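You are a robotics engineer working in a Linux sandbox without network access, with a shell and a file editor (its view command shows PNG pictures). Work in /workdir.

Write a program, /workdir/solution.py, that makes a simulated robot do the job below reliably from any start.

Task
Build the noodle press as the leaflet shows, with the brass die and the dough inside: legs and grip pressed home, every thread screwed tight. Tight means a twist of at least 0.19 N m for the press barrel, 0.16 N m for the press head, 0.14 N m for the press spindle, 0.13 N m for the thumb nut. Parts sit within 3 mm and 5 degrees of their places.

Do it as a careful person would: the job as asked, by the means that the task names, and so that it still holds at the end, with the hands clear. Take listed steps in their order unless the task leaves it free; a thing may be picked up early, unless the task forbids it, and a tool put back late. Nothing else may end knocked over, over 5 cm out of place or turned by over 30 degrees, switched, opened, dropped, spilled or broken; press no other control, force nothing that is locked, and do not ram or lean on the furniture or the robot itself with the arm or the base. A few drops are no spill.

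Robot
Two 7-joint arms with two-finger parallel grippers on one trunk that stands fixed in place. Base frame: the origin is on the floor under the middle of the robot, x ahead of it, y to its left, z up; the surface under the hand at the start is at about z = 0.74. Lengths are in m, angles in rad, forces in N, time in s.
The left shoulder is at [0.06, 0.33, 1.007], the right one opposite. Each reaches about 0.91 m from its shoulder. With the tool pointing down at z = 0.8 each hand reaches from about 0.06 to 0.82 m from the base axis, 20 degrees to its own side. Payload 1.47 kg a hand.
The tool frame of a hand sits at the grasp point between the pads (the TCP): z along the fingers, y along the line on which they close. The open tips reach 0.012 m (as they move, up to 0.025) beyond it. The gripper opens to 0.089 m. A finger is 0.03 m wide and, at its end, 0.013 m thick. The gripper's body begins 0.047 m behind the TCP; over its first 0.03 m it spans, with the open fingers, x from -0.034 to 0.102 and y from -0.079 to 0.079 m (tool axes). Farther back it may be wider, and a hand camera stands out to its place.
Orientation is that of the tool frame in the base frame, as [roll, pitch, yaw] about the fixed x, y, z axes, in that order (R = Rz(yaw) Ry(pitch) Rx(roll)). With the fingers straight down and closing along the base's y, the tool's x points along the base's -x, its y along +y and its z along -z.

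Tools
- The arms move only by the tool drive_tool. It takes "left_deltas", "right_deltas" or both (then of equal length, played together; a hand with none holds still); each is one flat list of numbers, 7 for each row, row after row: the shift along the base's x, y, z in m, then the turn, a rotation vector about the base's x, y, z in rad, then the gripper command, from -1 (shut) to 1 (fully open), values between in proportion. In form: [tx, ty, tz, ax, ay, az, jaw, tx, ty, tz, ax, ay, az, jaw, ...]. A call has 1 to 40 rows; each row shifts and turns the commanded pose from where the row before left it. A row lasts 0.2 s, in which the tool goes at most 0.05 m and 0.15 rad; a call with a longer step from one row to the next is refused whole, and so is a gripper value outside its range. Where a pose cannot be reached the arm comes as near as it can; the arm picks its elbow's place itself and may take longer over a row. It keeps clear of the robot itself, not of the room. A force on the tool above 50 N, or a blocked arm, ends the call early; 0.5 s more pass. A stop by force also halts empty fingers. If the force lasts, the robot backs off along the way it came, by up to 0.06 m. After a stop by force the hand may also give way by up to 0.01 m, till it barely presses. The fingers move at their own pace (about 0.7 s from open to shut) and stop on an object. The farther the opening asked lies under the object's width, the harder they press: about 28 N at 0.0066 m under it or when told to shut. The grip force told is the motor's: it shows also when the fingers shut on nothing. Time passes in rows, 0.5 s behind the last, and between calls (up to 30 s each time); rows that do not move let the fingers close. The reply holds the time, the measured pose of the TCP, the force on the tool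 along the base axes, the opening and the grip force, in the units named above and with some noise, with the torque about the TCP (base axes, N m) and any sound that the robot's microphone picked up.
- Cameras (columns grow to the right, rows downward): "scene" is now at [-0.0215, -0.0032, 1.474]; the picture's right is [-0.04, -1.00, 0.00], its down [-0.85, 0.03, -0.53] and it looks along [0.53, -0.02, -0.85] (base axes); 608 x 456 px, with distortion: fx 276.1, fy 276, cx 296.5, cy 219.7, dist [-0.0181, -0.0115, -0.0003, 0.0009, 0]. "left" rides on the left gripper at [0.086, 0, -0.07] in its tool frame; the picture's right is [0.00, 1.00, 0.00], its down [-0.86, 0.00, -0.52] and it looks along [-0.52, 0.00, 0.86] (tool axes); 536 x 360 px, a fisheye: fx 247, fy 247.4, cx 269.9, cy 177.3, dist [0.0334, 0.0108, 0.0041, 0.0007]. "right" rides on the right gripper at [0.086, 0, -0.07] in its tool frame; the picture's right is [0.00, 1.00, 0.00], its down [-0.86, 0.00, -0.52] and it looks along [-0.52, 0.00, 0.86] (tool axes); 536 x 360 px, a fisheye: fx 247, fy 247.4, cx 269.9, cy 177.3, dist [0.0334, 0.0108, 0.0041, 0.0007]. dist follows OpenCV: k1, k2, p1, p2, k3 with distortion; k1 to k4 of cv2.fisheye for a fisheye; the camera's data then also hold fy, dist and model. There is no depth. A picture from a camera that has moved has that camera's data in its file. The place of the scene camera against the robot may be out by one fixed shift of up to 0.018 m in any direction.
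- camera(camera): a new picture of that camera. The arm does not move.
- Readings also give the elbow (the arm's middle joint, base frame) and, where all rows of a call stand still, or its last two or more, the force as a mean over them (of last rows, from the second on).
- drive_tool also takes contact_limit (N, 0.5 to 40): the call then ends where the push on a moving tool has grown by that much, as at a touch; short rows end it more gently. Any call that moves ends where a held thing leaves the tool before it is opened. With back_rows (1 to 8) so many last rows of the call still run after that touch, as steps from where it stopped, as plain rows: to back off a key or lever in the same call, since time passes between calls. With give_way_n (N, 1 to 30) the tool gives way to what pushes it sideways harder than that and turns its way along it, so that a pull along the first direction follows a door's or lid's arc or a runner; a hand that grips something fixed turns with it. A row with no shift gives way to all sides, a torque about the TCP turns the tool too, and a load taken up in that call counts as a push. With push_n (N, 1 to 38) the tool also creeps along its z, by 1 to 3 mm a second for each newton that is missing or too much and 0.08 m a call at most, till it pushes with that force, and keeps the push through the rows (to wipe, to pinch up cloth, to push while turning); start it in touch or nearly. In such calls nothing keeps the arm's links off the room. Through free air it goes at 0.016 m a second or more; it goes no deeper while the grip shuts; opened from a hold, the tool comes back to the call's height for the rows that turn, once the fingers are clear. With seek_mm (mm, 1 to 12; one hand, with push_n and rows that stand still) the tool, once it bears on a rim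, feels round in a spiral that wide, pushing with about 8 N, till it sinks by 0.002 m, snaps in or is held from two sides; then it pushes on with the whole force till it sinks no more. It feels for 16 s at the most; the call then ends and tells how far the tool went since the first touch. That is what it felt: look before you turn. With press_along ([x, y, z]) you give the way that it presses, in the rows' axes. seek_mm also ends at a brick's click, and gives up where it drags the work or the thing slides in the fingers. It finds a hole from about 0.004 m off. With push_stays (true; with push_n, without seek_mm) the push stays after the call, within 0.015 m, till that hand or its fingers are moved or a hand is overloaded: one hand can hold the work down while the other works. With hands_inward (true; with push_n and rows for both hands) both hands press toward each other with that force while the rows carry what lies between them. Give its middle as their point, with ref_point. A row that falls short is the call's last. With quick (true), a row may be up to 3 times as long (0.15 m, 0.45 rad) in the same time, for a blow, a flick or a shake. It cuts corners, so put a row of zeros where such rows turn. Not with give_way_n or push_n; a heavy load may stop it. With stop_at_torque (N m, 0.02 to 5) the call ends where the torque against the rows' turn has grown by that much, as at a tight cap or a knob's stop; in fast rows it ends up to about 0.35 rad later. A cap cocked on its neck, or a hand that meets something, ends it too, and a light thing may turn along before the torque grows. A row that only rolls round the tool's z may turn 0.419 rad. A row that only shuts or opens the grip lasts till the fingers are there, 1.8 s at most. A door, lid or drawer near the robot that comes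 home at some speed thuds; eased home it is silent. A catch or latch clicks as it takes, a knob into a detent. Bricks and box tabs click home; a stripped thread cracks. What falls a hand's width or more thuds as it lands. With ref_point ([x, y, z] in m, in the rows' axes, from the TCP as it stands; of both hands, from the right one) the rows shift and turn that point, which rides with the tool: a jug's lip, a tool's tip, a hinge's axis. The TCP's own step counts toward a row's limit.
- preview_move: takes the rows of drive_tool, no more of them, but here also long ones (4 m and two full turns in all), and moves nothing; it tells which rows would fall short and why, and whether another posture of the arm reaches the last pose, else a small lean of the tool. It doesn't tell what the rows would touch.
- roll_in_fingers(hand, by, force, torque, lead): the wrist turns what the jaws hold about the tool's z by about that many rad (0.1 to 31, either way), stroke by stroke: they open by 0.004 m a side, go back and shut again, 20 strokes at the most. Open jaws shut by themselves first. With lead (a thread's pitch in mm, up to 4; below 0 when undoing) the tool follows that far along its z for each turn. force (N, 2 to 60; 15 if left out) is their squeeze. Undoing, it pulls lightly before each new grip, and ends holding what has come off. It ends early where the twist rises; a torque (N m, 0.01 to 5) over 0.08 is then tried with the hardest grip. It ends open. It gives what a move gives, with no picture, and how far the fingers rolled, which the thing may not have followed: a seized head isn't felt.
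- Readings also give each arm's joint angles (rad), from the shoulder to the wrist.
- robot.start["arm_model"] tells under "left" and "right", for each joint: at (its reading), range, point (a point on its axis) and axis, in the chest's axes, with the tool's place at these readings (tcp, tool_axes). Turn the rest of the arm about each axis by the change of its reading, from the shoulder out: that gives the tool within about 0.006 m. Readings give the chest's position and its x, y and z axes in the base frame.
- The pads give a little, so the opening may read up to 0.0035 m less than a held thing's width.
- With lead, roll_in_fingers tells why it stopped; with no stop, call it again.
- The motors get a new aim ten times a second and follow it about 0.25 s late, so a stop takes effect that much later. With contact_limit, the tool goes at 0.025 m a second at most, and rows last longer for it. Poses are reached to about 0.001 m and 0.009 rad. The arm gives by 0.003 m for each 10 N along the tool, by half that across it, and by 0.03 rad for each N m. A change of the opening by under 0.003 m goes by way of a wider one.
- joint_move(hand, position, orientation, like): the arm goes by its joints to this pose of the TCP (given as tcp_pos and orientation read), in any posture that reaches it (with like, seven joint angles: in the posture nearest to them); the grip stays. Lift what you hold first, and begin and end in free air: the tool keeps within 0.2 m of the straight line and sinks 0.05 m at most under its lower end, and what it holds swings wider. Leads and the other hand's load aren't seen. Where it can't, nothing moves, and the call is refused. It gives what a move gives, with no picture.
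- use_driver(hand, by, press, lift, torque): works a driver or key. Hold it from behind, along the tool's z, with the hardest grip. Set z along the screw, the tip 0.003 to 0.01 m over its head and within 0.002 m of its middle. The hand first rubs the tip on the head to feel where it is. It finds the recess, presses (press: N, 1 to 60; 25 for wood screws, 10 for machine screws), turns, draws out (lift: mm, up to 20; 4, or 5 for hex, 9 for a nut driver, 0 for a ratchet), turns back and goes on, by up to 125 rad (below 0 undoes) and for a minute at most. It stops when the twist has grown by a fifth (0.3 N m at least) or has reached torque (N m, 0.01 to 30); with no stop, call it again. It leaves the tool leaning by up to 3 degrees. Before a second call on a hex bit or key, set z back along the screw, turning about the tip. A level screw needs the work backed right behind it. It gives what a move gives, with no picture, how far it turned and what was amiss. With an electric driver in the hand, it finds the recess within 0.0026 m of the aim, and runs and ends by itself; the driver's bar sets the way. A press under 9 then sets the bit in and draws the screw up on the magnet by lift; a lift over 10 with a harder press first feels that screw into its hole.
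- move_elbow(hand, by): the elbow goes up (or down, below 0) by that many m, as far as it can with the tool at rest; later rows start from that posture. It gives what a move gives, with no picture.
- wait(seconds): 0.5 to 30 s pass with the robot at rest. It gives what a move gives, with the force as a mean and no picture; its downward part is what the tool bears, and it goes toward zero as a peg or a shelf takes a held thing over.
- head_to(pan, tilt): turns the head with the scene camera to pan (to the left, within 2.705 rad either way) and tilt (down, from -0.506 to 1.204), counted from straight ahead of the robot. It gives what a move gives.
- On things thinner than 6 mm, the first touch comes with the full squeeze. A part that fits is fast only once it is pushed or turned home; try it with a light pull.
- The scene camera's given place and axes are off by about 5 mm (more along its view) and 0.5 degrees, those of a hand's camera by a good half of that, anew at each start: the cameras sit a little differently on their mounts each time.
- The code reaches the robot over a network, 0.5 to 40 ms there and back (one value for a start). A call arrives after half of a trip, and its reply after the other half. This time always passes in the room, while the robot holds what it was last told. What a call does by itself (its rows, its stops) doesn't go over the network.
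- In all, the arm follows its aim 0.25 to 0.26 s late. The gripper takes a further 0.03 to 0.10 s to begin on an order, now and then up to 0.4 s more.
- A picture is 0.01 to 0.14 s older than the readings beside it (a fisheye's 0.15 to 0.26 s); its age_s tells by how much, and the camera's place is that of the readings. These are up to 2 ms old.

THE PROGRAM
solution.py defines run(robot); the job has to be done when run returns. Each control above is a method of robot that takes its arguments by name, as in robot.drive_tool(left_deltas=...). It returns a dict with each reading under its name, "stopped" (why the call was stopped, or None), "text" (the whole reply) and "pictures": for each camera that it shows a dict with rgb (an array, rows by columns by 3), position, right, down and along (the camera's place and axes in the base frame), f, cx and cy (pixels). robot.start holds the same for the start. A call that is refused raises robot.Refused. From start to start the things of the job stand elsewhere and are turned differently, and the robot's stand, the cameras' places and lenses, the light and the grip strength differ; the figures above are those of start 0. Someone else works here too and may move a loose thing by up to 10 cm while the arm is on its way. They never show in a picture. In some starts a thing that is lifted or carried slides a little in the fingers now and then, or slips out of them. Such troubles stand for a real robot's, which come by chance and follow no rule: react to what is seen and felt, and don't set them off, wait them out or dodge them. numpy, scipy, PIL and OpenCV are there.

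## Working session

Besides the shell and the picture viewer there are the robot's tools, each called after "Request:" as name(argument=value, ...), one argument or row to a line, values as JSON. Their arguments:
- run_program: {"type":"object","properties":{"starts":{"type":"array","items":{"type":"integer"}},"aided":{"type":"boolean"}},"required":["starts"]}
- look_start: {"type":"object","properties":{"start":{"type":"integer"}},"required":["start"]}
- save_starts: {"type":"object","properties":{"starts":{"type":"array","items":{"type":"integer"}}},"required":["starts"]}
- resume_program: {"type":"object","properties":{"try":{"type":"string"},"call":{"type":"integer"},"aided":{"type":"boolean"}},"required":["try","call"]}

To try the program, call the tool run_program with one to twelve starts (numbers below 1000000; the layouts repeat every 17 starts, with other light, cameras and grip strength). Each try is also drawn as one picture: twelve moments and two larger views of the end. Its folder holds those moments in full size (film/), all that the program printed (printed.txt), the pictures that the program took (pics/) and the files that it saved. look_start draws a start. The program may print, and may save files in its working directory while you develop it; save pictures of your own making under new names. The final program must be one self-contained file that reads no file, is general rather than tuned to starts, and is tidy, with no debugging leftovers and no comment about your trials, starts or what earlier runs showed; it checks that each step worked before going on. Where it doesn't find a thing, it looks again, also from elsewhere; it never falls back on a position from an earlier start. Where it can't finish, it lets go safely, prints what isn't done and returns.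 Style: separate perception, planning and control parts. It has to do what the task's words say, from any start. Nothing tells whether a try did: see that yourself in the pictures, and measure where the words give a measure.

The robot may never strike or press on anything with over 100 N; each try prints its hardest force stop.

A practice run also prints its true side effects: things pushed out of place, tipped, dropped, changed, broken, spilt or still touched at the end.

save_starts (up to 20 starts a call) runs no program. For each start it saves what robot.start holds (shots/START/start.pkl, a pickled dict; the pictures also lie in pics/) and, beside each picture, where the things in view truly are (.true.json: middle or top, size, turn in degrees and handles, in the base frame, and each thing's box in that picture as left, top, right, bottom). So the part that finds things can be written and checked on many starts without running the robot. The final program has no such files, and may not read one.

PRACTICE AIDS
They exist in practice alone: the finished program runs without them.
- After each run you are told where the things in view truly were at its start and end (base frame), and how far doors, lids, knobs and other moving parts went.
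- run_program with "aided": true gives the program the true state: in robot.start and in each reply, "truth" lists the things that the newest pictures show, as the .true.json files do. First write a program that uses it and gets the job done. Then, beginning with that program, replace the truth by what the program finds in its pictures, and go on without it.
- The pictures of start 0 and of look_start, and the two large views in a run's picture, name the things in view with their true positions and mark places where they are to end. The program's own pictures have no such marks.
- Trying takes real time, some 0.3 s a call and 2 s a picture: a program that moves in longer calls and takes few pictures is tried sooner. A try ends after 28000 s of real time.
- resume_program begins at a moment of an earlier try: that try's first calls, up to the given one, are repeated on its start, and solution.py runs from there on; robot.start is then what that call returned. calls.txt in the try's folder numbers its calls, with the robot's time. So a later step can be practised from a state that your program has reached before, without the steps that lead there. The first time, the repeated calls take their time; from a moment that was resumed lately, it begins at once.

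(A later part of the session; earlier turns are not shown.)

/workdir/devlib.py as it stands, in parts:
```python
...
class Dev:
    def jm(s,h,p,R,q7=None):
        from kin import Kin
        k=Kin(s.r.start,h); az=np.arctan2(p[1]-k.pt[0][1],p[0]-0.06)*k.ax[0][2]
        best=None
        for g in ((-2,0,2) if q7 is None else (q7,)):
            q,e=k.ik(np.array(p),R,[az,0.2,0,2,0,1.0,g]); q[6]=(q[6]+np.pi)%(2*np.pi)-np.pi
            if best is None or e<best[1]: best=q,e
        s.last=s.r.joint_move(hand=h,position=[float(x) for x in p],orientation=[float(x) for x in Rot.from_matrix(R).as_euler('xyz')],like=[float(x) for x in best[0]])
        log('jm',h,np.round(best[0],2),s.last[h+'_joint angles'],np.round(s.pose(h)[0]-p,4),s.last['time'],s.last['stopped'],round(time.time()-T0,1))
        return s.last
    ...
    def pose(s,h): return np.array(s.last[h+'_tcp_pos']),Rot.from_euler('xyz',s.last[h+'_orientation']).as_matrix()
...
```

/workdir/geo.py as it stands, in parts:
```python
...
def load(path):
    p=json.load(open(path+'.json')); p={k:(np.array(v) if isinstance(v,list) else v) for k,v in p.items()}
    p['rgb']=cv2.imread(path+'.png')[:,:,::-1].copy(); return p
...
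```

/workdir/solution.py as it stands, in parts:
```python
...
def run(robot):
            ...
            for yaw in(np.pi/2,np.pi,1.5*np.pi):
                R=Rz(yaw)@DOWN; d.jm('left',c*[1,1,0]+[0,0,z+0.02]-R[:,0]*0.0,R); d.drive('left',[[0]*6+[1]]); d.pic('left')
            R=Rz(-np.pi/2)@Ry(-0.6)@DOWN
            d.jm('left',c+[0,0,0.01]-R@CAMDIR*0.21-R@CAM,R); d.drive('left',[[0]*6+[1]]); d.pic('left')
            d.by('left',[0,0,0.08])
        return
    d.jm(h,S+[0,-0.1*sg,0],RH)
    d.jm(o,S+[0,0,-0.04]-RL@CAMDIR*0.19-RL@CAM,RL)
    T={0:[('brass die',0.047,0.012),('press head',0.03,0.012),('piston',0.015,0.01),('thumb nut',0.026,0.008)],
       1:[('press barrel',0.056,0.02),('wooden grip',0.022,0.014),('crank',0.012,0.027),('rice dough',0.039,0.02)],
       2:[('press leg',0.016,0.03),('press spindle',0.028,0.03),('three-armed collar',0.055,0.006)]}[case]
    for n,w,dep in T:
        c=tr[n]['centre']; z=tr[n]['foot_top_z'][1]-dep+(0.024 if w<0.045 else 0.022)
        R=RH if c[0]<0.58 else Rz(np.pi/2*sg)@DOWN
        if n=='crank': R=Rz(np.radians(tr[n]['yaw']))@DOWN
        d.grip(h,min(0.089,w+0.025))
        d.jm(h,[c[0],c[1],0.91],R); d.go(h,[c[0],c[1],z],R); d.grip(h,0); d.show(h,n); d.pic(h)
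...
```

View /workdir/m1.png

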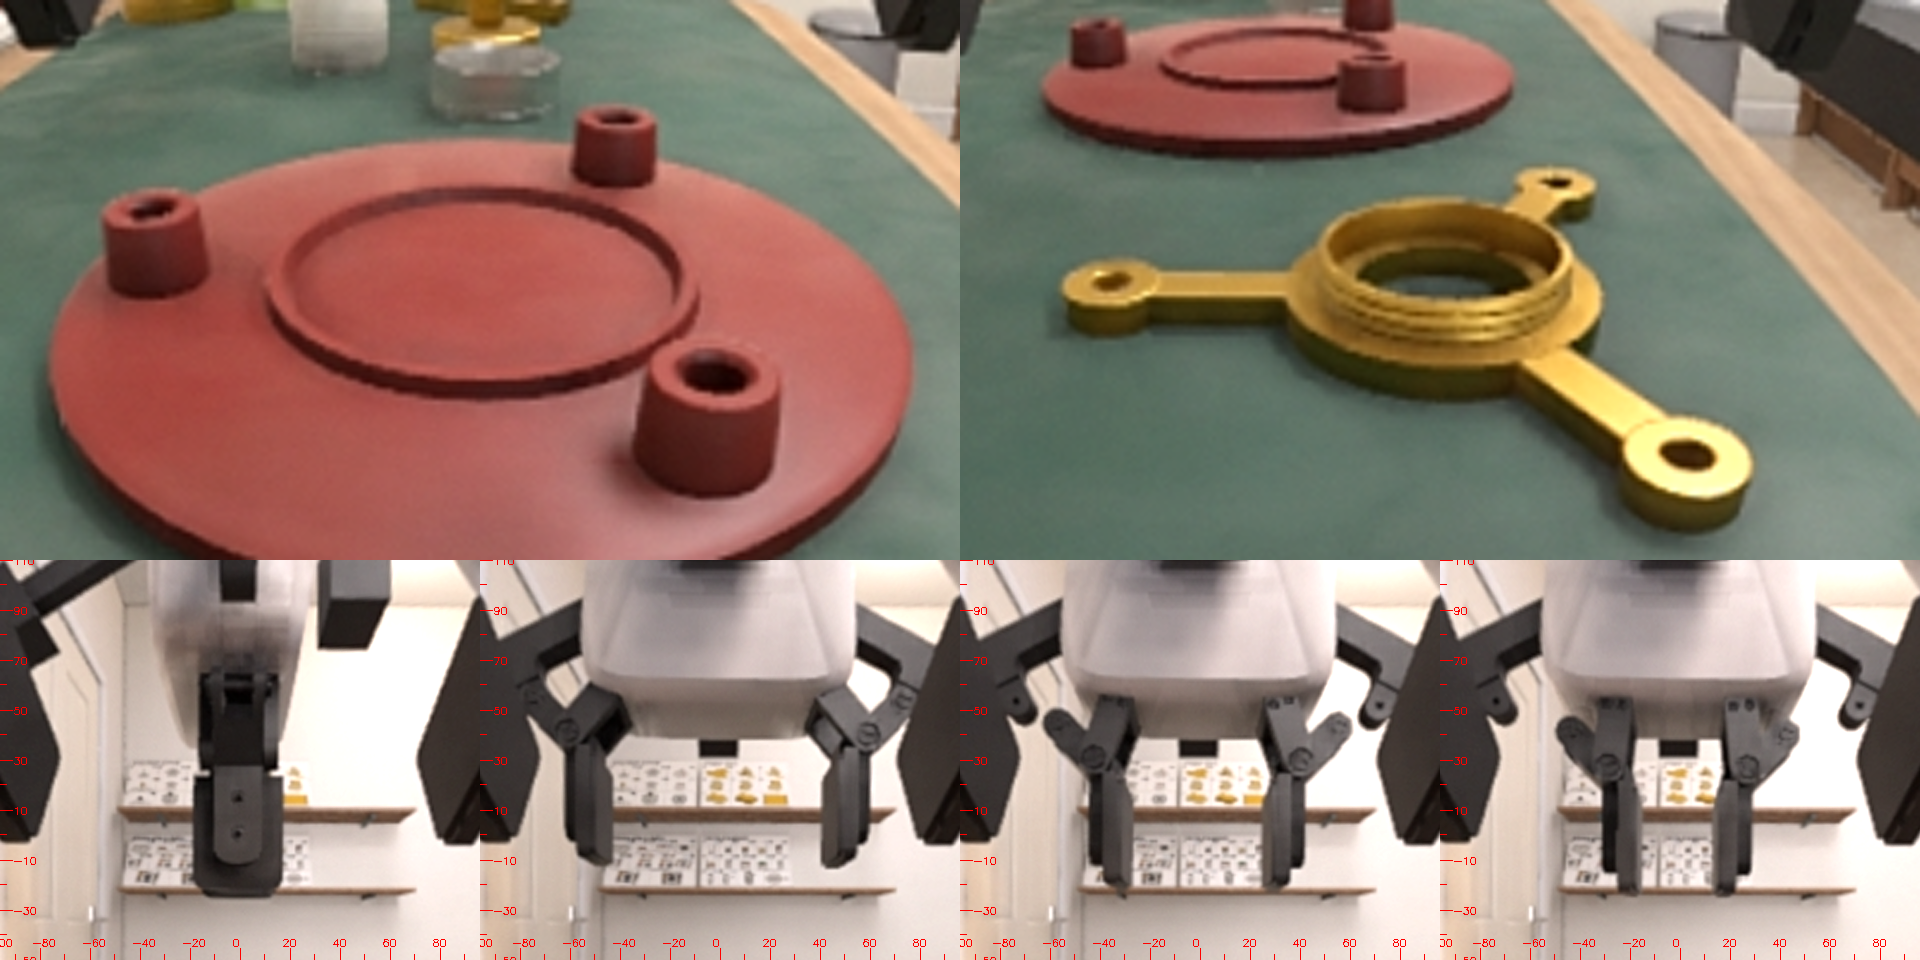

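```bash
mkdir -p /workdir/src; cd /workdir; cat > src/00_head.py <<'E'
"""Builds the noodle press of the leaflet with two arms.

The file has four parts:
  MODELS      the shapes of the parts and of the hand
  PERCEPTION  finds the parts in the hand cameras' pictures and measures their poses
  PLANNING    chooses hands, grasps and arm postures that keep clear of the other things
  CONTROL     moves the arms, carries out the leaflet's steps and checks each one

Lengths are in m and angles in rad; the outlines of the parts are given in mm.
"""
import math

import cv2
import numpy as np
from scipy import ndimage
from scipy.spatial.transform import Rotation

MM = 0.001
UP = np.array([0.0, 0.0, 1.0])
HANDS = ("left", "right")


def turn(vector):
    """The rotation matrix of a rotation vector."""
    return cv2.Rodrigues(np.asarray(vector, float))[0]


def rotvec(matrix):
    return Rotation.from_matrix(matrix).as_rotvec()


def yaw_turn(angle):
    return turn(angle * UP)


def unit(vector):
    vector = np.asarray(vector, float)
    return vector / (np.linalg.norm(vector, axis=-1, keepdims=True) + 1e-12)


def wrap(angle, period=2 * math.pi):
    return (angle + period / 2) % period - period / 2


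def swing(a, b):
    """The least rotation that takes direction a to direction b."""
    axis = np.cross(a, b)
    if np.linalg.norm(axis) < 1e-9:
        return np.eye(3) if np.dot(a, b) > 0 else turn(math.pi * unit(np.cross(a, [0.6, 0.8, 0.1])))
    return turn(unit(axis) * math.atan2(np.linalg.norm(axis), np.dot(a, b)))


class Pose:
    """A place p and an orientation R."""

    def __init__(self, p=(0.0, 0.0, 0.0), R=None):
        self.p = np.array(p, float)
        self.R = np.eye(3) if R is None else np.array(R, float)

    def __matmul__(self, other):
        return Pose(self.p + self.R @ other.p, self.R @ other.R)

    def inverse(self):
        return Pose(-self.R.T @ self.p, self.R.T)

    def apply(self, points):
        return np.asarray(points, float) @ self.R.T + self.p

    def local(self, points):
        return (np.asarray(points, float) - self.p) @ self.R

    def shifted(self, shift):
        return Pose(self.p + shift, self.R)

    def raised(self, height):
        return Pose(self.p + height * UP, self.R)

    def turned(self, rotation, about):
        return Pose(about + rotation @ (self.p - about), rotation @ self.R)

    @property
    def axis(self):
        return self.R[:, 2]

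    @property
    def yaw(self):
        return math.atan2(self.R[1, 0], self.R[0, 0])

    @property
    def tilt(self):
        return math.acos(np.clip(self.R[2, 2], -1, 1))


E
cat > src/10_models.py <<'E'
# ======================================================================================
# MODELS
# ======================================================================================

class Lathe:
    """A turned solid: a closed outline of (radius, height) in mm, counter-clockwise.

    A corner with a third number shows as an edge in pictures, with that weight.
    """

    def __init__(self, outline, at=(0.0, 0.0)):
        self.outline = np.array([corner[:2] for corner in outline], float) * MM
        self.weights = [corner[2] if len(corner) > 2 else 0 for corner in outline]
        self.at = np.array(at, float) * MM
        radius, (low, high) = self.outline[:, 0].max(), np.sort(self.outline[:, 1])[[0, -1]]
        self.low, self.high = np.r_[self.at - radius, low], np.r_[self.at + radius, high]

    def contains(self, points, margin):
        """Which points lie at least that deep inside."""
        cell = 0.1 * MM
        mirrored = np.vstack([self.outline, self.outline[::-1] * [-1, 1]])
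        shift = np.array([self.outline[:, 0].max(), -self.low[2]]) + MM
        section = np.zeros(((self.high[2] + shift[1] + MM) / cell).astype(int).item() * np.array([1, 0])
                           + np.array([0, int(2 * shift[0] / cell)]), np.uint8)
        for half in np.split(mirrored, 2):
            cv2.fillPoly(section, [np.round((half + shift) / cell).astype(np.int32)], 1)
        depth = cv2.distanceTransform(section, cv2.DIST_L2, 5) * cell
        column = (np.hypot(*(points[..., :2] - self.at).T).T + shift[0]) / cell
        row = (points[..., 2] + shift[1]) / cell
        return depth[np.clip(row, 0, len(depth) - 1).astype(int),
                     np.clip(column, 0, depth.shape[1] - 1).astype(int)] > margin

    def edges(self, spacing):
        """Points, tangents and weights along the marked corners."""
        for (radius, height), weight in zip(self.outline, self.weights):
            if weight:
                count = max(12, int(2 * math.pi * radius / spacing))
                angle = np.arange(count) * 2 * math.pi / count
                cos, sin, one = np.cos(angle), np.sin(angle), np.ones(count)
                yield (np.c_[self.at[0] + radius * cos, self.at[1] + radius * sin, height * one],
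                       np.c_[-sin, cos, 0 * one], weight * one)

    def flanks(self, spacing):
        """Rows (x, y, radius, height, slope) along the outer sides, for their outlines."""
        for (r0, z0), (r1, z1) in zip(self.outline, np.roll(self.outline, -1, axis=0)):
            if z1 - z0 > 2.5 * MM:
                count = max(1, int((z1 - z0 - MM) / spacing))
                for share in (np.arange(count) + 0.5) / count:
                    yield (*self.at, r0 + share * (r1 - r0), z0 + share * (z1 - z0), (r1 - r0) / (z1 - z0))

    def surface(self, spacing):
        """Points and outward normals all over the solid."""
        for start, end in zip(self.outline, np.roll(self.outline, -1, axis=0)):
            length = np.linalg.norm(end - start)
            if length < 1e-6 or max(start[0], end[0]) == 0:
                continue
            outward, upward = (end - start)[::-1] * [1, -1] / length
            rings = max(1, round(length / spacing))
            for share in (np.arange(rings) + 0.5) / rings:
                radius, height = start + share * (end - start)
                count = max(3, round(2 * math.pi * radius * length / rings / spacing ** 2))
                angle = (np.arange(count) + share * 7) * 2 * math.pi / count
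                cos, sin, one = np.cos(angle), np.sin(angle), np.ones(count)
                yield (np.c_[self.at[0] + radius * cos, self.at[1] + radius * sin, height * one],
                       np.c_[outward * cos, outward * sin, upward * one])


class Block:
    """A box between two corners in mm, turned by yaw about the part's axis; or a box-shaped hole."""

    def __init__(self, low, high, yaw=0.0, hole=False, weight=1.0):
        self.start, self.end = np.array(low, float) * MM, np.array(high, float) * MM
        self.R, self.hole, self.weight = yaw_turn(yaw), hole, weight
        corners = np.array([np.where([i & 1, i & 2, i & 4], self.end, self.start) for i in range(8)]) @ self.R.T
        self.low, self.high = corners.min(0), corners.max(0)

    def contains(self, points, margin):
        local = points @ self.R
        return ((local > self.start + margin) & (local < self.end - margin)).all(-1)

    def edges(self, spacing):
        for axis in range(3):
            length = self.end[axis] - self.start[axis]
            count = max(1, int(length / spacing))
            for corner in range(8):
                if not corner >> axis & 1:
                    points = np.tile(np.where([corner & 1, corner & 2, corner & 4], self.end, self.start), (count, 1))
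                    points[:, axis] += (np.arange(count) + 0.5) / count * length
                    yield points @ self.R.T, np.tile(self.R[:, axis], (count, 1)), np.full(count, self.weight)

    def flanks(self, spacing):
        return ()

    def surface(self, spacing):
        if self.hole:
            return
        counts = np.maximum(1, np.round((self.end - self.start) / spacing)).astype(int)
        lines = [a + (np.arange(n) + 0.5) / n * (b - a) for a, b, n in zip(self.start, self.end, counts)]
        for axis in range(3):
            for sign, level in ((-1, self.start), (1, self.end)):
                grid = np.meshgrid(*[level[i] if i == axis else lines[i] for i in range(3)])
                points = np.stack(grid, -1).reshape(-1, 3)
                yield points @ self.R.T, np.tile(sign * self.R[:, axis], (len(points), 1))


class Shape:
    """A part's solid, with its origin in the middle of its foot and z along its axis."""

    def __init__(self, name, colour, solids, period=0.0):
        self.name, self.colour, self.solids = name, colour, solids
        self.period = period    # the turn about z after which it looks alike; 0 for a round part
        self.low = np.min([solid.low for solid in solids], 0)
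        self.high = np.max([solid.high for solid in solids], 0)
        self.height = self.high[2]
        self.middle = np.array([0, 0, self.height / 2]) if period < 6 else (self.low + self.high) / 2
        self.cell = max(0.4 * MM, (self.high - self.low).max() / 260)
        self.spacing = float(np.clip((self.high - self.low).max() / 45, 1.3 * MM, 2.5 * MM))
        self._voxels = None
        self._samples = {}

    def inside(self, points):
        if self._voxels is None:
            self._voxels = self._fill()
        index = ((points - self.low) / self.cell + 1).astype(np.int32)
        return self._voxels[tuple(np.clip(index[..., i], 0, self._voxels.shape[i] - 1) for i in range(3))]

    def _fill(self):
        counts = np.ceil((self.high - self.low) / self.cell).astype(int) + 2
        lines = [self.low[i] + (np.arange(counts[i], dtype=np.float32) - 0.5) * self.cell for i in range(3)]
        voxels = np.zeros(counts, bool)
        margin = 0.7 * self.cell
        for solid in self.solids:
            box = tuple(slice(*np.searchsorted(lines[i], [solid.low[i] - MM, solid.high[i] + MM])) for i in range(3))
            points = np.stack(np.meshgrid(*[lines[i][box[i]] for i in range(3)], indexing="ij"), -1)
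            if getattr(solid, "hole", False):
                voxels[box] &= ~solid.contains(points, -margin)
            else:
                voxels[box] |= solid.contains(points, margin)
        return voxels

    def samples(self, coarse=1):
        """Edge points, tangents, weights, the number of each one's edge, and flank rows."""
        if coarse not in self._samples:
            spacing = self.spacing * coarse
            edges = [edge for solid in self.solids for edge in solid.edges(spacing)]
            points, tangents, weights = (np.concatenate(column) for column in zip(*edges))
            numbers = np.concatenate([np.full(len(edge[0]), i) for i, edge in enumerate(edges)])
            free = ~self.inside(points)
            flanks = np.array([row for solid in self.solids for row in solid.flanks(spacing)]).reshape(-1, 5)
            self._samples[coarse] = points[free], tangents[free], weights[free], numbers[free], flanks
        return self._samples[coarse]

    def surface(self):
        """Points and outward normals all over the part."""
        if "surface" not in self._samples:
            patches = [patch for solid in self.solids for patch in solid.surface(2 * self.spacing)]
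            points, normals = (np.concatenate(column) for column in zip(*patches))
            free = ~self.inside(points + normals * MM)
            self._samples["surface"] = points[free], normals[free]
        return self._samples["surface"]

    def hides(self, points, eye, skip=1.0 * MM):
        """Which points, in the part's frame, its solid hides from the eye."""
        ways = unit(eye - points)
        with np.errstate(divide="ignore", invalid="ignore"):
            near, far = np.sort([(self.low - points) / ways, (self.high - points) / ways], axis=0)
        enter = np.maximum(np.nanmax(near, 1), skip)
        leave = np.minimum(np.nanmin(far, 1), np.linalg.norm(eye - points, axis=1))
        hidden, through = np.zeros(len(points), bool), leave > enter
        if through.any():
            lengths = (leave - enter)[through]
            shares = np.linspace(0, 1, int(np.clip(lengths.max() / (1.2 * MM), 4, 70)), dtype=np.float32)
            steps = (enter[through, None] + lengths[:, None] * shares).astype(np.float32)
            rays = points[through, None].astype(np.float32) + steps[..., None] * ways[through, None].astype(np.float32)
            hidden[through] = self.inside(rays).any(1)
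        return hidden


THIRDS = [i * 2 * math.pi / 3 for i in range(3)]
LEG_CIRCLE = 73.0
LEG_PLACES = [(LEG_CIRCLE * math.cos(a), LEG_CIRCLE * math.sin(a)) for a in THIRDS]
CRANK_ARM = 64.0
CUP = [(0, 0), (23.3, 0, 1), (23.3, 18, 1), (21.3, 18, 1), (21.3, 3, 0.3), (0, 3)]

BASE = Shape("base", "red", [
    Lathe([(0, 0), (92, 0, 0.3), (92, 6, 1), (45, 9, 0.4), (45, 13, 0.6), (41, 13, 1), (41, 9, 0.4), (0, 9)]),
    *[Lathe([(5, 5), (12, 5), (12, 8, 0.5), (11, 26, 1), (5, 26, 1.5)], at) for at in LEG_PLACES]], THIRDS[1])
LEG = Shape("leg", "brass", [Lathe([
    (0, 0), (4.5, 0, 1), (4.5, 14), (9, 14, 1), (9, 19, 0.3), (7.5, 20), (7.5, 69), (9, 70), (9, 75, 1.5),
    (3.5, 75, 0.5), (3.5, 87), (2.3, 89.5, 1), (0, 89.5)])])
DISH = Shape("dish", "steel", [Lathe([(0, 0), (40, 0, 0.3), (52, 26, 1), (50.5, 26), (39, 2, 0.6), (0, 2)])])
COLLAR = Shape("collar", "brass", [
    Lathe([(19, 0, 0.5), (33, 0, 0.5), (33, 8, 1), (27, 8, 0.3), (27, 17, 1), (24, 17, 1), (24, 6, 0.3), (19, 6, 1)]),
    *[Block((31, -5.5, 0), (65, 5.5, 7), a, weight=0.7) for a in THIRDS],
    *[Lathe([(4, 0, 0.3), (10, 0, 0.5), (10, 8, 1), (4, 8, 1.5)], at) for at in LEG_PLACES]], THIRDS[1])
DIE = Shape("brass die", "brass", [Lathe(CUP)])
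STEEL_DIE = Shape("steel die", "steel", [Lathe(CUP)])
BARREL = Shape("barrel", "brass", [Lathe([
    (28, 0, 1), (31, 0, 1), (31, 13, 1), (27, 16, 0.5), (27, 75, 1), (24, 75, 1), (24, 11, 0.5), (28, 11)])])
DOUGH = Shape("dough", "white", [Lathe([(0, 0), (17, 0, 1), (19.5, 3), (19.5, 36), (17, 40, 1), (0, 40)])])
PISTON = Shape("piston", "brass", [Lathe([
    (0, 0), (23.3, 0, 1), (23.3, 12, 1), (8, 12, 0.5), (8, 27, 1), (6, 28), (0, 28)])])
HEAD = Shape("head", "brass", [Lathe([
    (28, 0, 1), (31, 0, 1), (31, 16, 1), (16, 17, 0.5), (16, 35, 1), (6.5, 35, 1.5), (6.5, 11, 1), (28, 11)])])
SPINDLE = Shape("spindle", "steel", [
    Lathe([(0, 0), (5.5, 0, 0.5), (5.5, 56), (14, 56, 1), (14, 70, 1), (3, 70), (3, 93, 1), (0, 93)]),
    Block((-5, -5, 69), (5, 5, 80), weight=0.7)], math.pi / 2)
CRANK = Shape("crank", "brass", [
    Block((-11, -11, 0), (11, 11, 11)), Block((10, -6, 0), (70, 6, 11)),
    Block((-5.4, -5.4, 0), (5.4, 5.4, 11), hole=True),
    Lathe([(0, 10), (3.8, 10), (3.8, 11, 0.5), (3.8, 27), (2.8, 29, 1), (0, 29)], (CRANK_ARM, 0))], 2 * math.pi)
NUT = Shape("thumb nut", "black", [Lathe([(3.2, 0, 0.5), (8, 0, 1), (8, 4), (12.6, 4, 1), (12.6, 16, 1), (3.2, 16, 1)])])
GRIP = Shape("grip", "wood", [Lathe([
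    (4, 0, 1), (9, 0, 1), (11, 24, 0.3), (7, 33, 0.6), (0, 33), (0, 19), (4, 19)])])
RACK = Shape("rack", "wood", [Block((-135, -30, 0), (135, 30, 30))], math.pi)


E
cat > src/20_vision.py <<'E'
# ======================================================================================
# PERCEPTION
# ======================================================================================

def tip_reach(opening):
    """How far the fingertips reach beyond the TCP at this opening."""
    return float(np.interp(opening, [0, 0.012, 0.025, 0.04, 0.055, 0.07, 0.089],
                           [0.0252, 0.0253, 0.0251, 0.0241, 0.0222, 0.0187, 0.0122]))


def finger_boxes(opening):
    """Boxes (low corner, high corner) of the fingers and the gripper's body, in the tool frame."""
    tip, inner = tip_reach(opening), opening / 2
    one_side = [((-0.0155, inner, tip - 0.046), (0.0155, inner + 0.0075, tip)),
                ((-0.009, inner, tip - 0.046), (0.009, inner + 0.013, tip - 0.008)),
                ((-0.015, inner + 0.001, -0.06), (0.015, inner + 0.036, tip - 0.044))]
    boxes = [(np.array(low), np.array(high)) for low, high in one_side]
    boxes += [(np.array([low[0], -high[1], low[2]]), np.array([high[0], -low[1], high[2]])) for low, high in boxes]
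    return boxes + [(np.array([-0.034, -0.058, -0.16]), np.array([0.036, 0.058, -0.045]))]


class Mount:
    """The correction of a hand camera's given pose, in the camera's own axes."""

    def __init__(self):
        self.fix = Pose()


class View:
    """One picture of a hand camera."""

    def __init__(self, picture, tool, opening, mount):
        self.rgb, self.tool, self.opening, self.mount = picture["rgb"], tool, opening, mount
        axes = np.array([picture["right"], picture["down"], picture["along"]]).T
        self.given = Pose(picture["position"], Rotation.from_matrix(axes).as_matrix())
        self.focal = np.array([picture["f"], picture["fy"]])
        self.centre = np.array([picture["cx"], picture["cy"]])
        self.dist = np.array(picture["dist"])
        self.size = np.array(self.rgb.shape[1::-1])
        # Brightness and two colour differences, on a scale on which shade counts little.
        red, green, blue = np.moveaxis(np.sqrt(self.rgb.astype(np.float32) + 6), 2, 0)
        self.tone = np.dstack([0.3 * red + 0.55 * green + 0.15 * blue,
                               cv2.GaussianBlur(0.9 * (red - green), None, 0.6),
                               cv2.GaussianBlur(0.6 * ((red + green) / 2 - blue), None, 0.6)])

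    @property
    def camera(self):
        return self.given @ self.mount.fix

    def _bend(self, angle):
        square = angle * angle
        k = self.dist
        return 1 + square * (k[0] + square * (k[1] + square * (k[2] + square * k[3])))

    def project(self, points):
        local = self.camera.local(points)
        off = np.hypot(local[..., 0], local[..., 1]) + 1e-12
        angle = np.minimum(np.arctan2(off, local[..., 2]), 1.5)
        return local[..., :2] * (angle * self._bend(angle) / off)[..., None] * self.focal + self.centre

    def rays(self, pixels):
        flat = (np.asarray(pixels, float) - self.centre) / self.focal
        bent = np.linalg.norm(flat, axis=-1, keepdims=True) + 1e-12
        angle = bent
        for _ in range(8):
            angle = bent / self._bend(angle)
        return np.concatenate([flat / bent * np.sin(angle), np.cos(angle)], -1) @ self.camera.R.T

    def on_level(self, pixels, height):
        """Where the rays of these pixels meet the level at that height."""
        rays, eye = self.rays(pixels), self.camera.p
        return eye + rays * ((height - eye[2]) / np.minimum(rays[..., 2:], -1e-3))

    def sees(self, points, border=4):
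        """Which points lie in the picture and are not behind the hand."""
        pixels = self.project(points)
        seen = ((pixels > border) & (pixels < self.size - 1 - border)).all(-1)
        seen &= np.linalg.norm((pixels - self.centre) / self.focal, axis=-1) < 1.08
        eye = self.tool.local(self.camera.p)
        ways = self.tool.local(points) - eye
        ways[np.abs(ways) < 1e-9] = 1e-9
        for low, high in finger_boxes(self.opening):
            a, b = (low - 0.0007 - eye) / ways, (high + 0.0007 - eye) / ways
            enter, leave = np.minimum(a, b).max(-1), np.maximum(a, b).min(-1)
            seen &= ~((enter < leave) & (enter < 1) & (leave > 0))
        return seen

    def sample(self, image, pixels):
        pixels = pixels.astype(np.float32)
        return cv2.remap(image, pixels[..., 0], pixels[..., 1], cv2.INTER_LINEAR, borderMode=cv2.BORDER_REPLICATE)


class Body:
    """A part at a pose."""

    def __init__(self, shape, pose, covers=()):
        self.shape, self.pose = shape, pose
        self.covers = list(covers)      # other bodies that may hide some of it
        self.support = 0.0              # how well the pictures bear the pose out, 0 to 1

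    @property
    def middle(self):
        return self.pose.apply(self.shape.middle)

    @property
    def top(self):
        return self.pose.apply([0, 0, self.shape.height])

    def points(self):
        return self.pose.apply(self.shape.surface()[0])

    def visible(self, view, local):
        """Which of these points of the part the view shows."""
        points = self.pose.apply(local)
        seen = view.sees(points)
        eye = view.camera.p
        for body in [self] + self.covers:
            if seen.any():
                seen[seen] = ~body.shape.hides(body.pose.local(points[seen]), body.pose.local(eye))
        return seen

    def outline(self, view, coarse=1):
        """The points, tangents, weights and edge numbers of the edges that the view shows, in the part's frame."""
        points, tangents, weights, numbers, flanks = self.shape.samples(coarse)
        eye = self.pose.local(view.camera.p)
        x, y, radius, height, slope = flanks.T
        cos = (radius + slope * (eye[2] - height)) / (np.hypot(eye[0] - x, eye[1] - y) + 1e-9)
        grazed = np.abs(cos) < 0.98
        x, y, radius, height, slope, cos = (column[grazed] for column in (x, y, radius, height, slope, cos))
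        for side in (-1, 1):
            angle = np.arctan2(eye[1] - y, eye[0] - x) + side * np.arccos(cos)
            out = np.c_[np.cos(angle), np.sin(angle)]
            points = np.vstack([points, np.c_[x + radius * out[:, 0], y + radius * out[:, 1], height]])
            tangents = np.vstack([tangents, unit(np.c_[slope[:, None] * out, np.ones(len(x))])])
            weights, numbers = np.r_[weights, np.ones(len(x))], np.r_[numbers, -1 - np.flatnonzero(grazed)]
        seen = self.visible(view, points)
        return points[seen], tangents[seen], weights[seen], numbers[seen]


EDGE_LEVEL = 0.16       # a step in tone per pixel that counts as half an edge


def edge_strength(step):
    return step ** 2 / (step ** 2 + EDGE_LEVEL ** 2)


class Match:
    """The picture's edges next to a body's outline."""

    def __init__(self, view, body, outline, reach):
        local, tangents, weights, self.numbers = outline
        self.points = body.pose.apply(local)
        pixels = view.project(self.points)
        step = 1e-4
        slopes = (view.project(self.points[:, None] + step * np.eye(3)) - pixels[:, None]) / step
        along = np.einsum("nk,nkp->np", tangents @ body.pose.R.T, slopes)
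        length = np.linalg.norm(along, axis=1) * body.shape.spacing
        along = unit(along)
        normals = np.c_[-along[:, 1], along[:, 0]]
        self.pixels, self.normals = pixels, normals
        self.slopes = np.einsum("nkp,np->nk", slopes, normals)     # pixels across the edge for a shift in space
        self.weights = weights * np.minimum(length, 3.0) / 3.0

        offsets = np.arange(-2.5 * reach - 1.5, 2.5 * reach + 1.6, 0.5)
        across = pixels[:, None] + offsets[:, None] * normals[:, None]
        tone = sum(view.sample(view.tone, across + side * along[:, None]) for side in (-1, 0, 1)) / 3
        steps = np.linalg.norm(tone[:, 3:] - tone[:, :-3], axis=2) / 1.5
        before, here, after = steps[:, :-2], steps[:, 1:-1], steps[:, 2:]
        peaks = (here >= before) & (here > after)
        where = offsets[1:-4] + 1.25 + 0.25 * (before - after) / np.minimum(before - 2 * here + after, -1e-6) * peaks
        strength = peaks * edge_strength(here)
        odds = strength * (0.5 + np.sqrt(here)) * np.exp(-0.5 * (where / reach) ** 2)
        total = odds.sum(1)
        self.offsets = (odds * where).sum(1) / (total + 1e-9)
        self.trust = total / (total + 0.35)
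        self.agreement = (strength * np.exp(-0.5 * (where / 0.8) ** 2)).max(1)


def stiffness(shift, spin, axes=np.eye(3)):
    """The weight matrix that ties a pose to its guess, from the spreads expected along and about these axes."""
    basis = np.kron(np.eye(2), axes)
    return basis @ np.diag(1 / np.r_[shift, spin] ** 2) @ basis.T


STANDING = stiffness([0.02, 0.02, 1e-5], [1e-4, 1e-4, 0.3])
NEARLY_STANDING = stiffness([0.02, 0.02, 0.002], [0.03, 0.03, 0.3])
FREE = stiffness([0.01, 0.01, 0.005], [0.3, 0.3, 0.3])
MOUNT_TIE = stiffness([0.004] * 3, [0.006] * 3)


def refine(jobs, reaches=(4, 3, 2, 1.5, 1, 1, 0.8), mounts=(), coarse=1):
    """Fits poses, and camera mounts if given, to the pictures' edges.

    A job is (body, views, tie); the tie holds the body's middle and orientation near those it came with.
    """
    guesses = [(body.middle, body.pose.R) for body, _, _ in jobs]
    size = 6 * (len(jobs) + len(mounts))
    outlines = {}
    for round_, reach in enumerate(reaches):
        matrix, pull = np.zeros((size, size)), np.zeros(size)
        for i, ((body, views, tie), (middle, R)) in enumerate(zip(jobs, guesses)):
            own = np.arange(6 * i, 6 * i + 6)
            matrix[np.ix_(own, own)] += tie
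            pull[own] += tie @ np.r_[middle - body.middle, rotvec(R @ body.pose.R.T)]
            agreed = expected = 0.0
            for k, view in enumerate(views):
                if round_ % 3 == 0:
                    outlines[i, k] = body.outline(view, coarse)
                if len(outlines[i, k][0]) < 4:
                    continue
                match = Match(view, body, outlines[i, k], reach)
                agreed += match.weights @ match.agreement
                expected += match.weights.sum()
                rows, columns = np.c_[match.slopes, np.cross(match.points - body.middle, match.slopes)], own
                if view.mount in mounts:
                    camera, j = view.camera, len(jobs) + mounts.index(view.mount)
                    rows = np.c_[rows, -match.slopes @ camera.R,
                                 -np.cross(match.points - camera.p, match.slopes) @ camera.R]
                    columns = np.r_[own, np.arange(6 * j, 6 * j + 6)]
                weights = match.weights * match.trust / max(0.6, reach / 2) ** 2
                matrix[np.ix_(columns, columns)] += rows.T @ (rows * weights[:, None])
                pull[columns] += rows.T @ (weights * match.offsets)
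            body.support = agreed / (expected + 3.0)
        for j, mount in enumerate(mounts, len(jobs)):
            matrix[6 * j:6 * j + 6, 6 * j:6 * j + 6] += MOUNT_TIE
            pull[6 * j:6 * j + 6] -= MOUNT_TIE @ np.r_[mount.fix.p, rotvec(mount.fix.R)]
        steps = np.linalg.solve(matrix, pull).reshape(-1, 6)
        for (body, _, _), step in zip(jobs, steps):
            if not body.shape.period:
                step[3:] -= body.pose.axis * (step[3:] @ body.pose.axis)
            body.pose = body.pose.turned(turn(step[3:]), body.middle).shifted(step[:3])
        for mount, step in zip(mounts, steps[len(jobs):]):
            mount.fix = mount.fix @ Pose(step[:3], turn(step[3:]))


E
cat > vt.py <<'E'
"""dev tools on top of the sources"""
import glob,json,pickle,re,sys,time
exec(''.join(open(f).read() for f in sorted(glob.glob('/workdir/src/[0-3]*.py'))))
np.set_printoptions(precision=4,suppress=True,linewidth=160)
DOWN=np.array([[-1.,0,0],[0,1,0],[0,0,-1]])
CAMPOSE=Pose([0.086,0,-0.07],np.array([[0,1,0],[-0.8558,0,-0.5173],[-0.5173,0,0.8558]]).T)
def loadview(f,mount,opening=0.089):
    f=f[:-4] if f.endswith('.png') else f
    p=json.load(open(f+'.json')); p['rgb']=cv2.imread(f+'.png')[:,:,::-1].copy()
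    v=View(p,Pose(),opening,mount); v.tool=v.given@CAMPOSE.inverse(); v.name=f; return v
def overlay(v,bodies,centre=None,half=None,size=400,gain=1.3,draw=True):
    b=bodies[0]; c=v.project(b.middle if centre is None else np.array(centre))
    if half is None:
        pp=v.project(b.points()); half=max(12,np.abs(pp-c).max()*1.15)
    s=size/(2*half)
    M=np.array([[-s,0,size/2+s*c[0]],[0,-s,size/2+s*c[1]]])
    im=cv2.warpAffine(np.clip(v.rgb[:,:,::-1]*gain,0,255).astype(np.uint8),M,(size,size),flags=cv2.INTER_CUBIC)
    for b in bodies if draw else ():
        pts=b.outline(v)[0]
        for q in v.project(b.pose.apply(pts))@M[:,:2].T+M[:,2]:
            cv2.circle(im,(int(q[0]*16),int(q[1]*16)),12,(255,0,255),-1,cv2.LINE_AA,4)
    return im
def sheet(ims,f='/workdir/m1.png',n=5):
    ims=list(ims)
    while len(ims)%n and len(ims)>n: ims.append(ims[0]*0)
    cv2.imwrite(f,np.vstack([np.hstack(ims[i:i+n]) for i in range(0,len(ims),n)]))
def tune(pairs,reach=1.2):
    """per circle: suggested radius and height changes from the residuals of (body,view) pairs"""
    acc={}
    sh=pairs[0][0].shape
    names=[]
    for si,so in enumerate(sh.solids):
        if isinstance(so,Lathe): names+=[(f'L({r*1e3:.1f},{z*1e3:.1f})',so.at) for (r,z),w in zip(so.outline,so.weights) if w]
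        else: names+=[(None,None)]*12
    fl=sh.samples()[4]
    for b,v in pairs:
        o=b.outline(v)
        if len(o[0])<4: continue
        m=Match(v,b,o,reach); sl=m.slopes@b.pose.R
        for i,n in enumerate(m.numbers):
            if n>=0:
                key,at=names[n]
                if key is None: continue
            else: at=fl[-1-n,:2]; key=f'F r={fl[-1-n,2]*1e3:.0f} z~{round(fl[-1-n,3]*100)*10}'
            rad=unit(o[0][i,:2]-at)
            acc.setdefault(key,[]).append((sl[i,:2]@rad,sl[i,2],m.offsets[i],m.trust[i],m.agreement[i]))
    for k,a in acc.items():
        a=np.array(a); J=a[:,:2]*1e-3; w=a[:,3]
        if k[0]=='F': J[:,1]=0
        x=np.linalg.solve(J.T@(J*w[:,None])+np.eye(2)*0.5,J.T@(w*a[:,2]))
        print(f'   {k:20s} n={len(a):4d} dr={x[0]:+.2f} dz={x[1]:+.2f} agree={a[:,4].mean():.2f}')
E
cat > t1.py <<'E'
from vt import *
m=Mount()
V=[loadview(f,m) for f in sorted(glob.glob('runs/009_start5/pics/*left.png'))[1:]]
b=Body(BASE,Pose([0.53,0.02,0.75],yaw_turn(0)))
c=Body(COLLAR,Pose([0.48,0.21,0.75],yaw_turn(0)))
d=Body(DISH,Pose([0.48,0.37,0.75],yaw_turn(0)))
t=time.time()
refine([(b,V,STANDING),(c,V,STANDING)],reaches=(5,5,4,3,3,2,2,1.5,1.5,1,1,1),mounts=[m]); print(time.time()-t)
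print(m.fix.p,rotvec(m.fix.R))
for x in (b,c):
    print(x.shape.name,x.pose.p,x.pose.yaw,x.support); tune([(x,v) for v in V])
sheet([overlay(v,[b],size=480) for v in V[:4]]+[overlay(v,[c],size=480) for v in V[4:]],n=4)
E
python3 t1.py
```

```text
2.6460795402526855
[ 0.0013 -0.0006  0.0047] [-0.0006  0.0005 -0.0072]
base [0.5305 0.0205 0.75  ] -0.002041142748327688 0.5338732703215147
   L(92.0,0.0)          n= 412 dr=-0.03 dz=-0.03 agree=0.73
   L(92.0,6.0)          n=1375 dr=+0.25 dz=+0.79 agree=0.64
   L(45.0,9.0)          n= 270 dr=+0.47 dz=+0.46 agree=0.65
   L(45.0,13.0)         n= 774 dr=+0.19 dz=-0.64 agree=0.45
   L(41.0,13.0)         n= 706 dr=+0.39 dz=-0.16 agree=0.39
   L(41.0,9.0)          n= 426 dr=+0.23 dz=+0.34 agree=0.76
   L(12.0,8.0)          n= 300 dr=+0.00 dz=+0.28 agree=0.61
   L(11.0,26.0)         n= 505 dr=-0.18 dz=-0.67 agree=0.47
   L(5.0,26.0)          n= 228 dr=+0.19 dz=-0.53 agree=0.50
   F r=45 z~10          n=  11 dr=+0.34 dz=+0.00 agree=0.61
   F r=12 z~10          n=  91 dr=-0.33 dz=+0.00 agree=0.53
   F r=11 z~20          n=  99 dr=-0.27 dz=+0.00 agree=0.61
   F r=12 z~20          n=  31 dr=-0.33 dz=+0.00 agree=0.61
   F r=92 z~0           n=  10 dr=-0.57 dz=+0.00 agree=0.54
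collar [0.4803 0.2099 0.75  ] -0.0013606693847734623 0.5644288555347033
   L(19.0,0.0)          n= 133 dr=+0.68 dz=-0.13 agree=0.70
   L(33.0,0.0)          n= 167 dr=-0.12 dz=-1.17 agree=0.39
   L(33.0,8.0)          n= 383 dr=+0.64 dz=+0.17 agree=0.37
   L(27.0,8.0)          n= 154 dr=+0.07 dz=+0.21 agree=0.72
   L(27.0,17.0)         n= 402 dr=-0.03 dz=-0.22 agree=0.73
   L(24.0,17.0)         n= 360 dr=+0.34 dz=-0.06 agree=0.65
   L(24.0,6.0)          n= 171 dr=+0.91 dz=-0.32 agree=0.47
   L(19.0,6.0)          n= 208 dr=+0.29 dz=+0.95 agree=0.56
   L(10.0,0.0)          n= 166 dr=-0.31 dz=-0.76 agree=0.46
   L(10.0,8.0)          n= 462 dr=+0.54 dz=-0.33 agree=0.49
   L(4.0,8.0)           n= 216 dr=+0.20 dz=-0.31 agree=0.54
   F r=33 z~0           n=   5 dr=+0.47 dz=+0.00 agree=0.63
   F r=33 z~10          n=   9 dr=+0.70 dz=+0.00 agree=0.44
   F r=27 z~10          n=  16 dr=-0.22 dz=+0.00 agree=0.71
   F r=27 z~20          n=  11 dr=-0.22 dz=+0.00 agree=0.79
   F r=10 z~0           n=  28 dr=-0.17 dz=+0.00 agree=0.64
   F r=10 z~10          n=  31 dr=+0.28 dz=+0.00 agree=0.57
   L(4.0,0.0)           n=  39 dr=+0.37 dz=-0.53 agree=0.34
```

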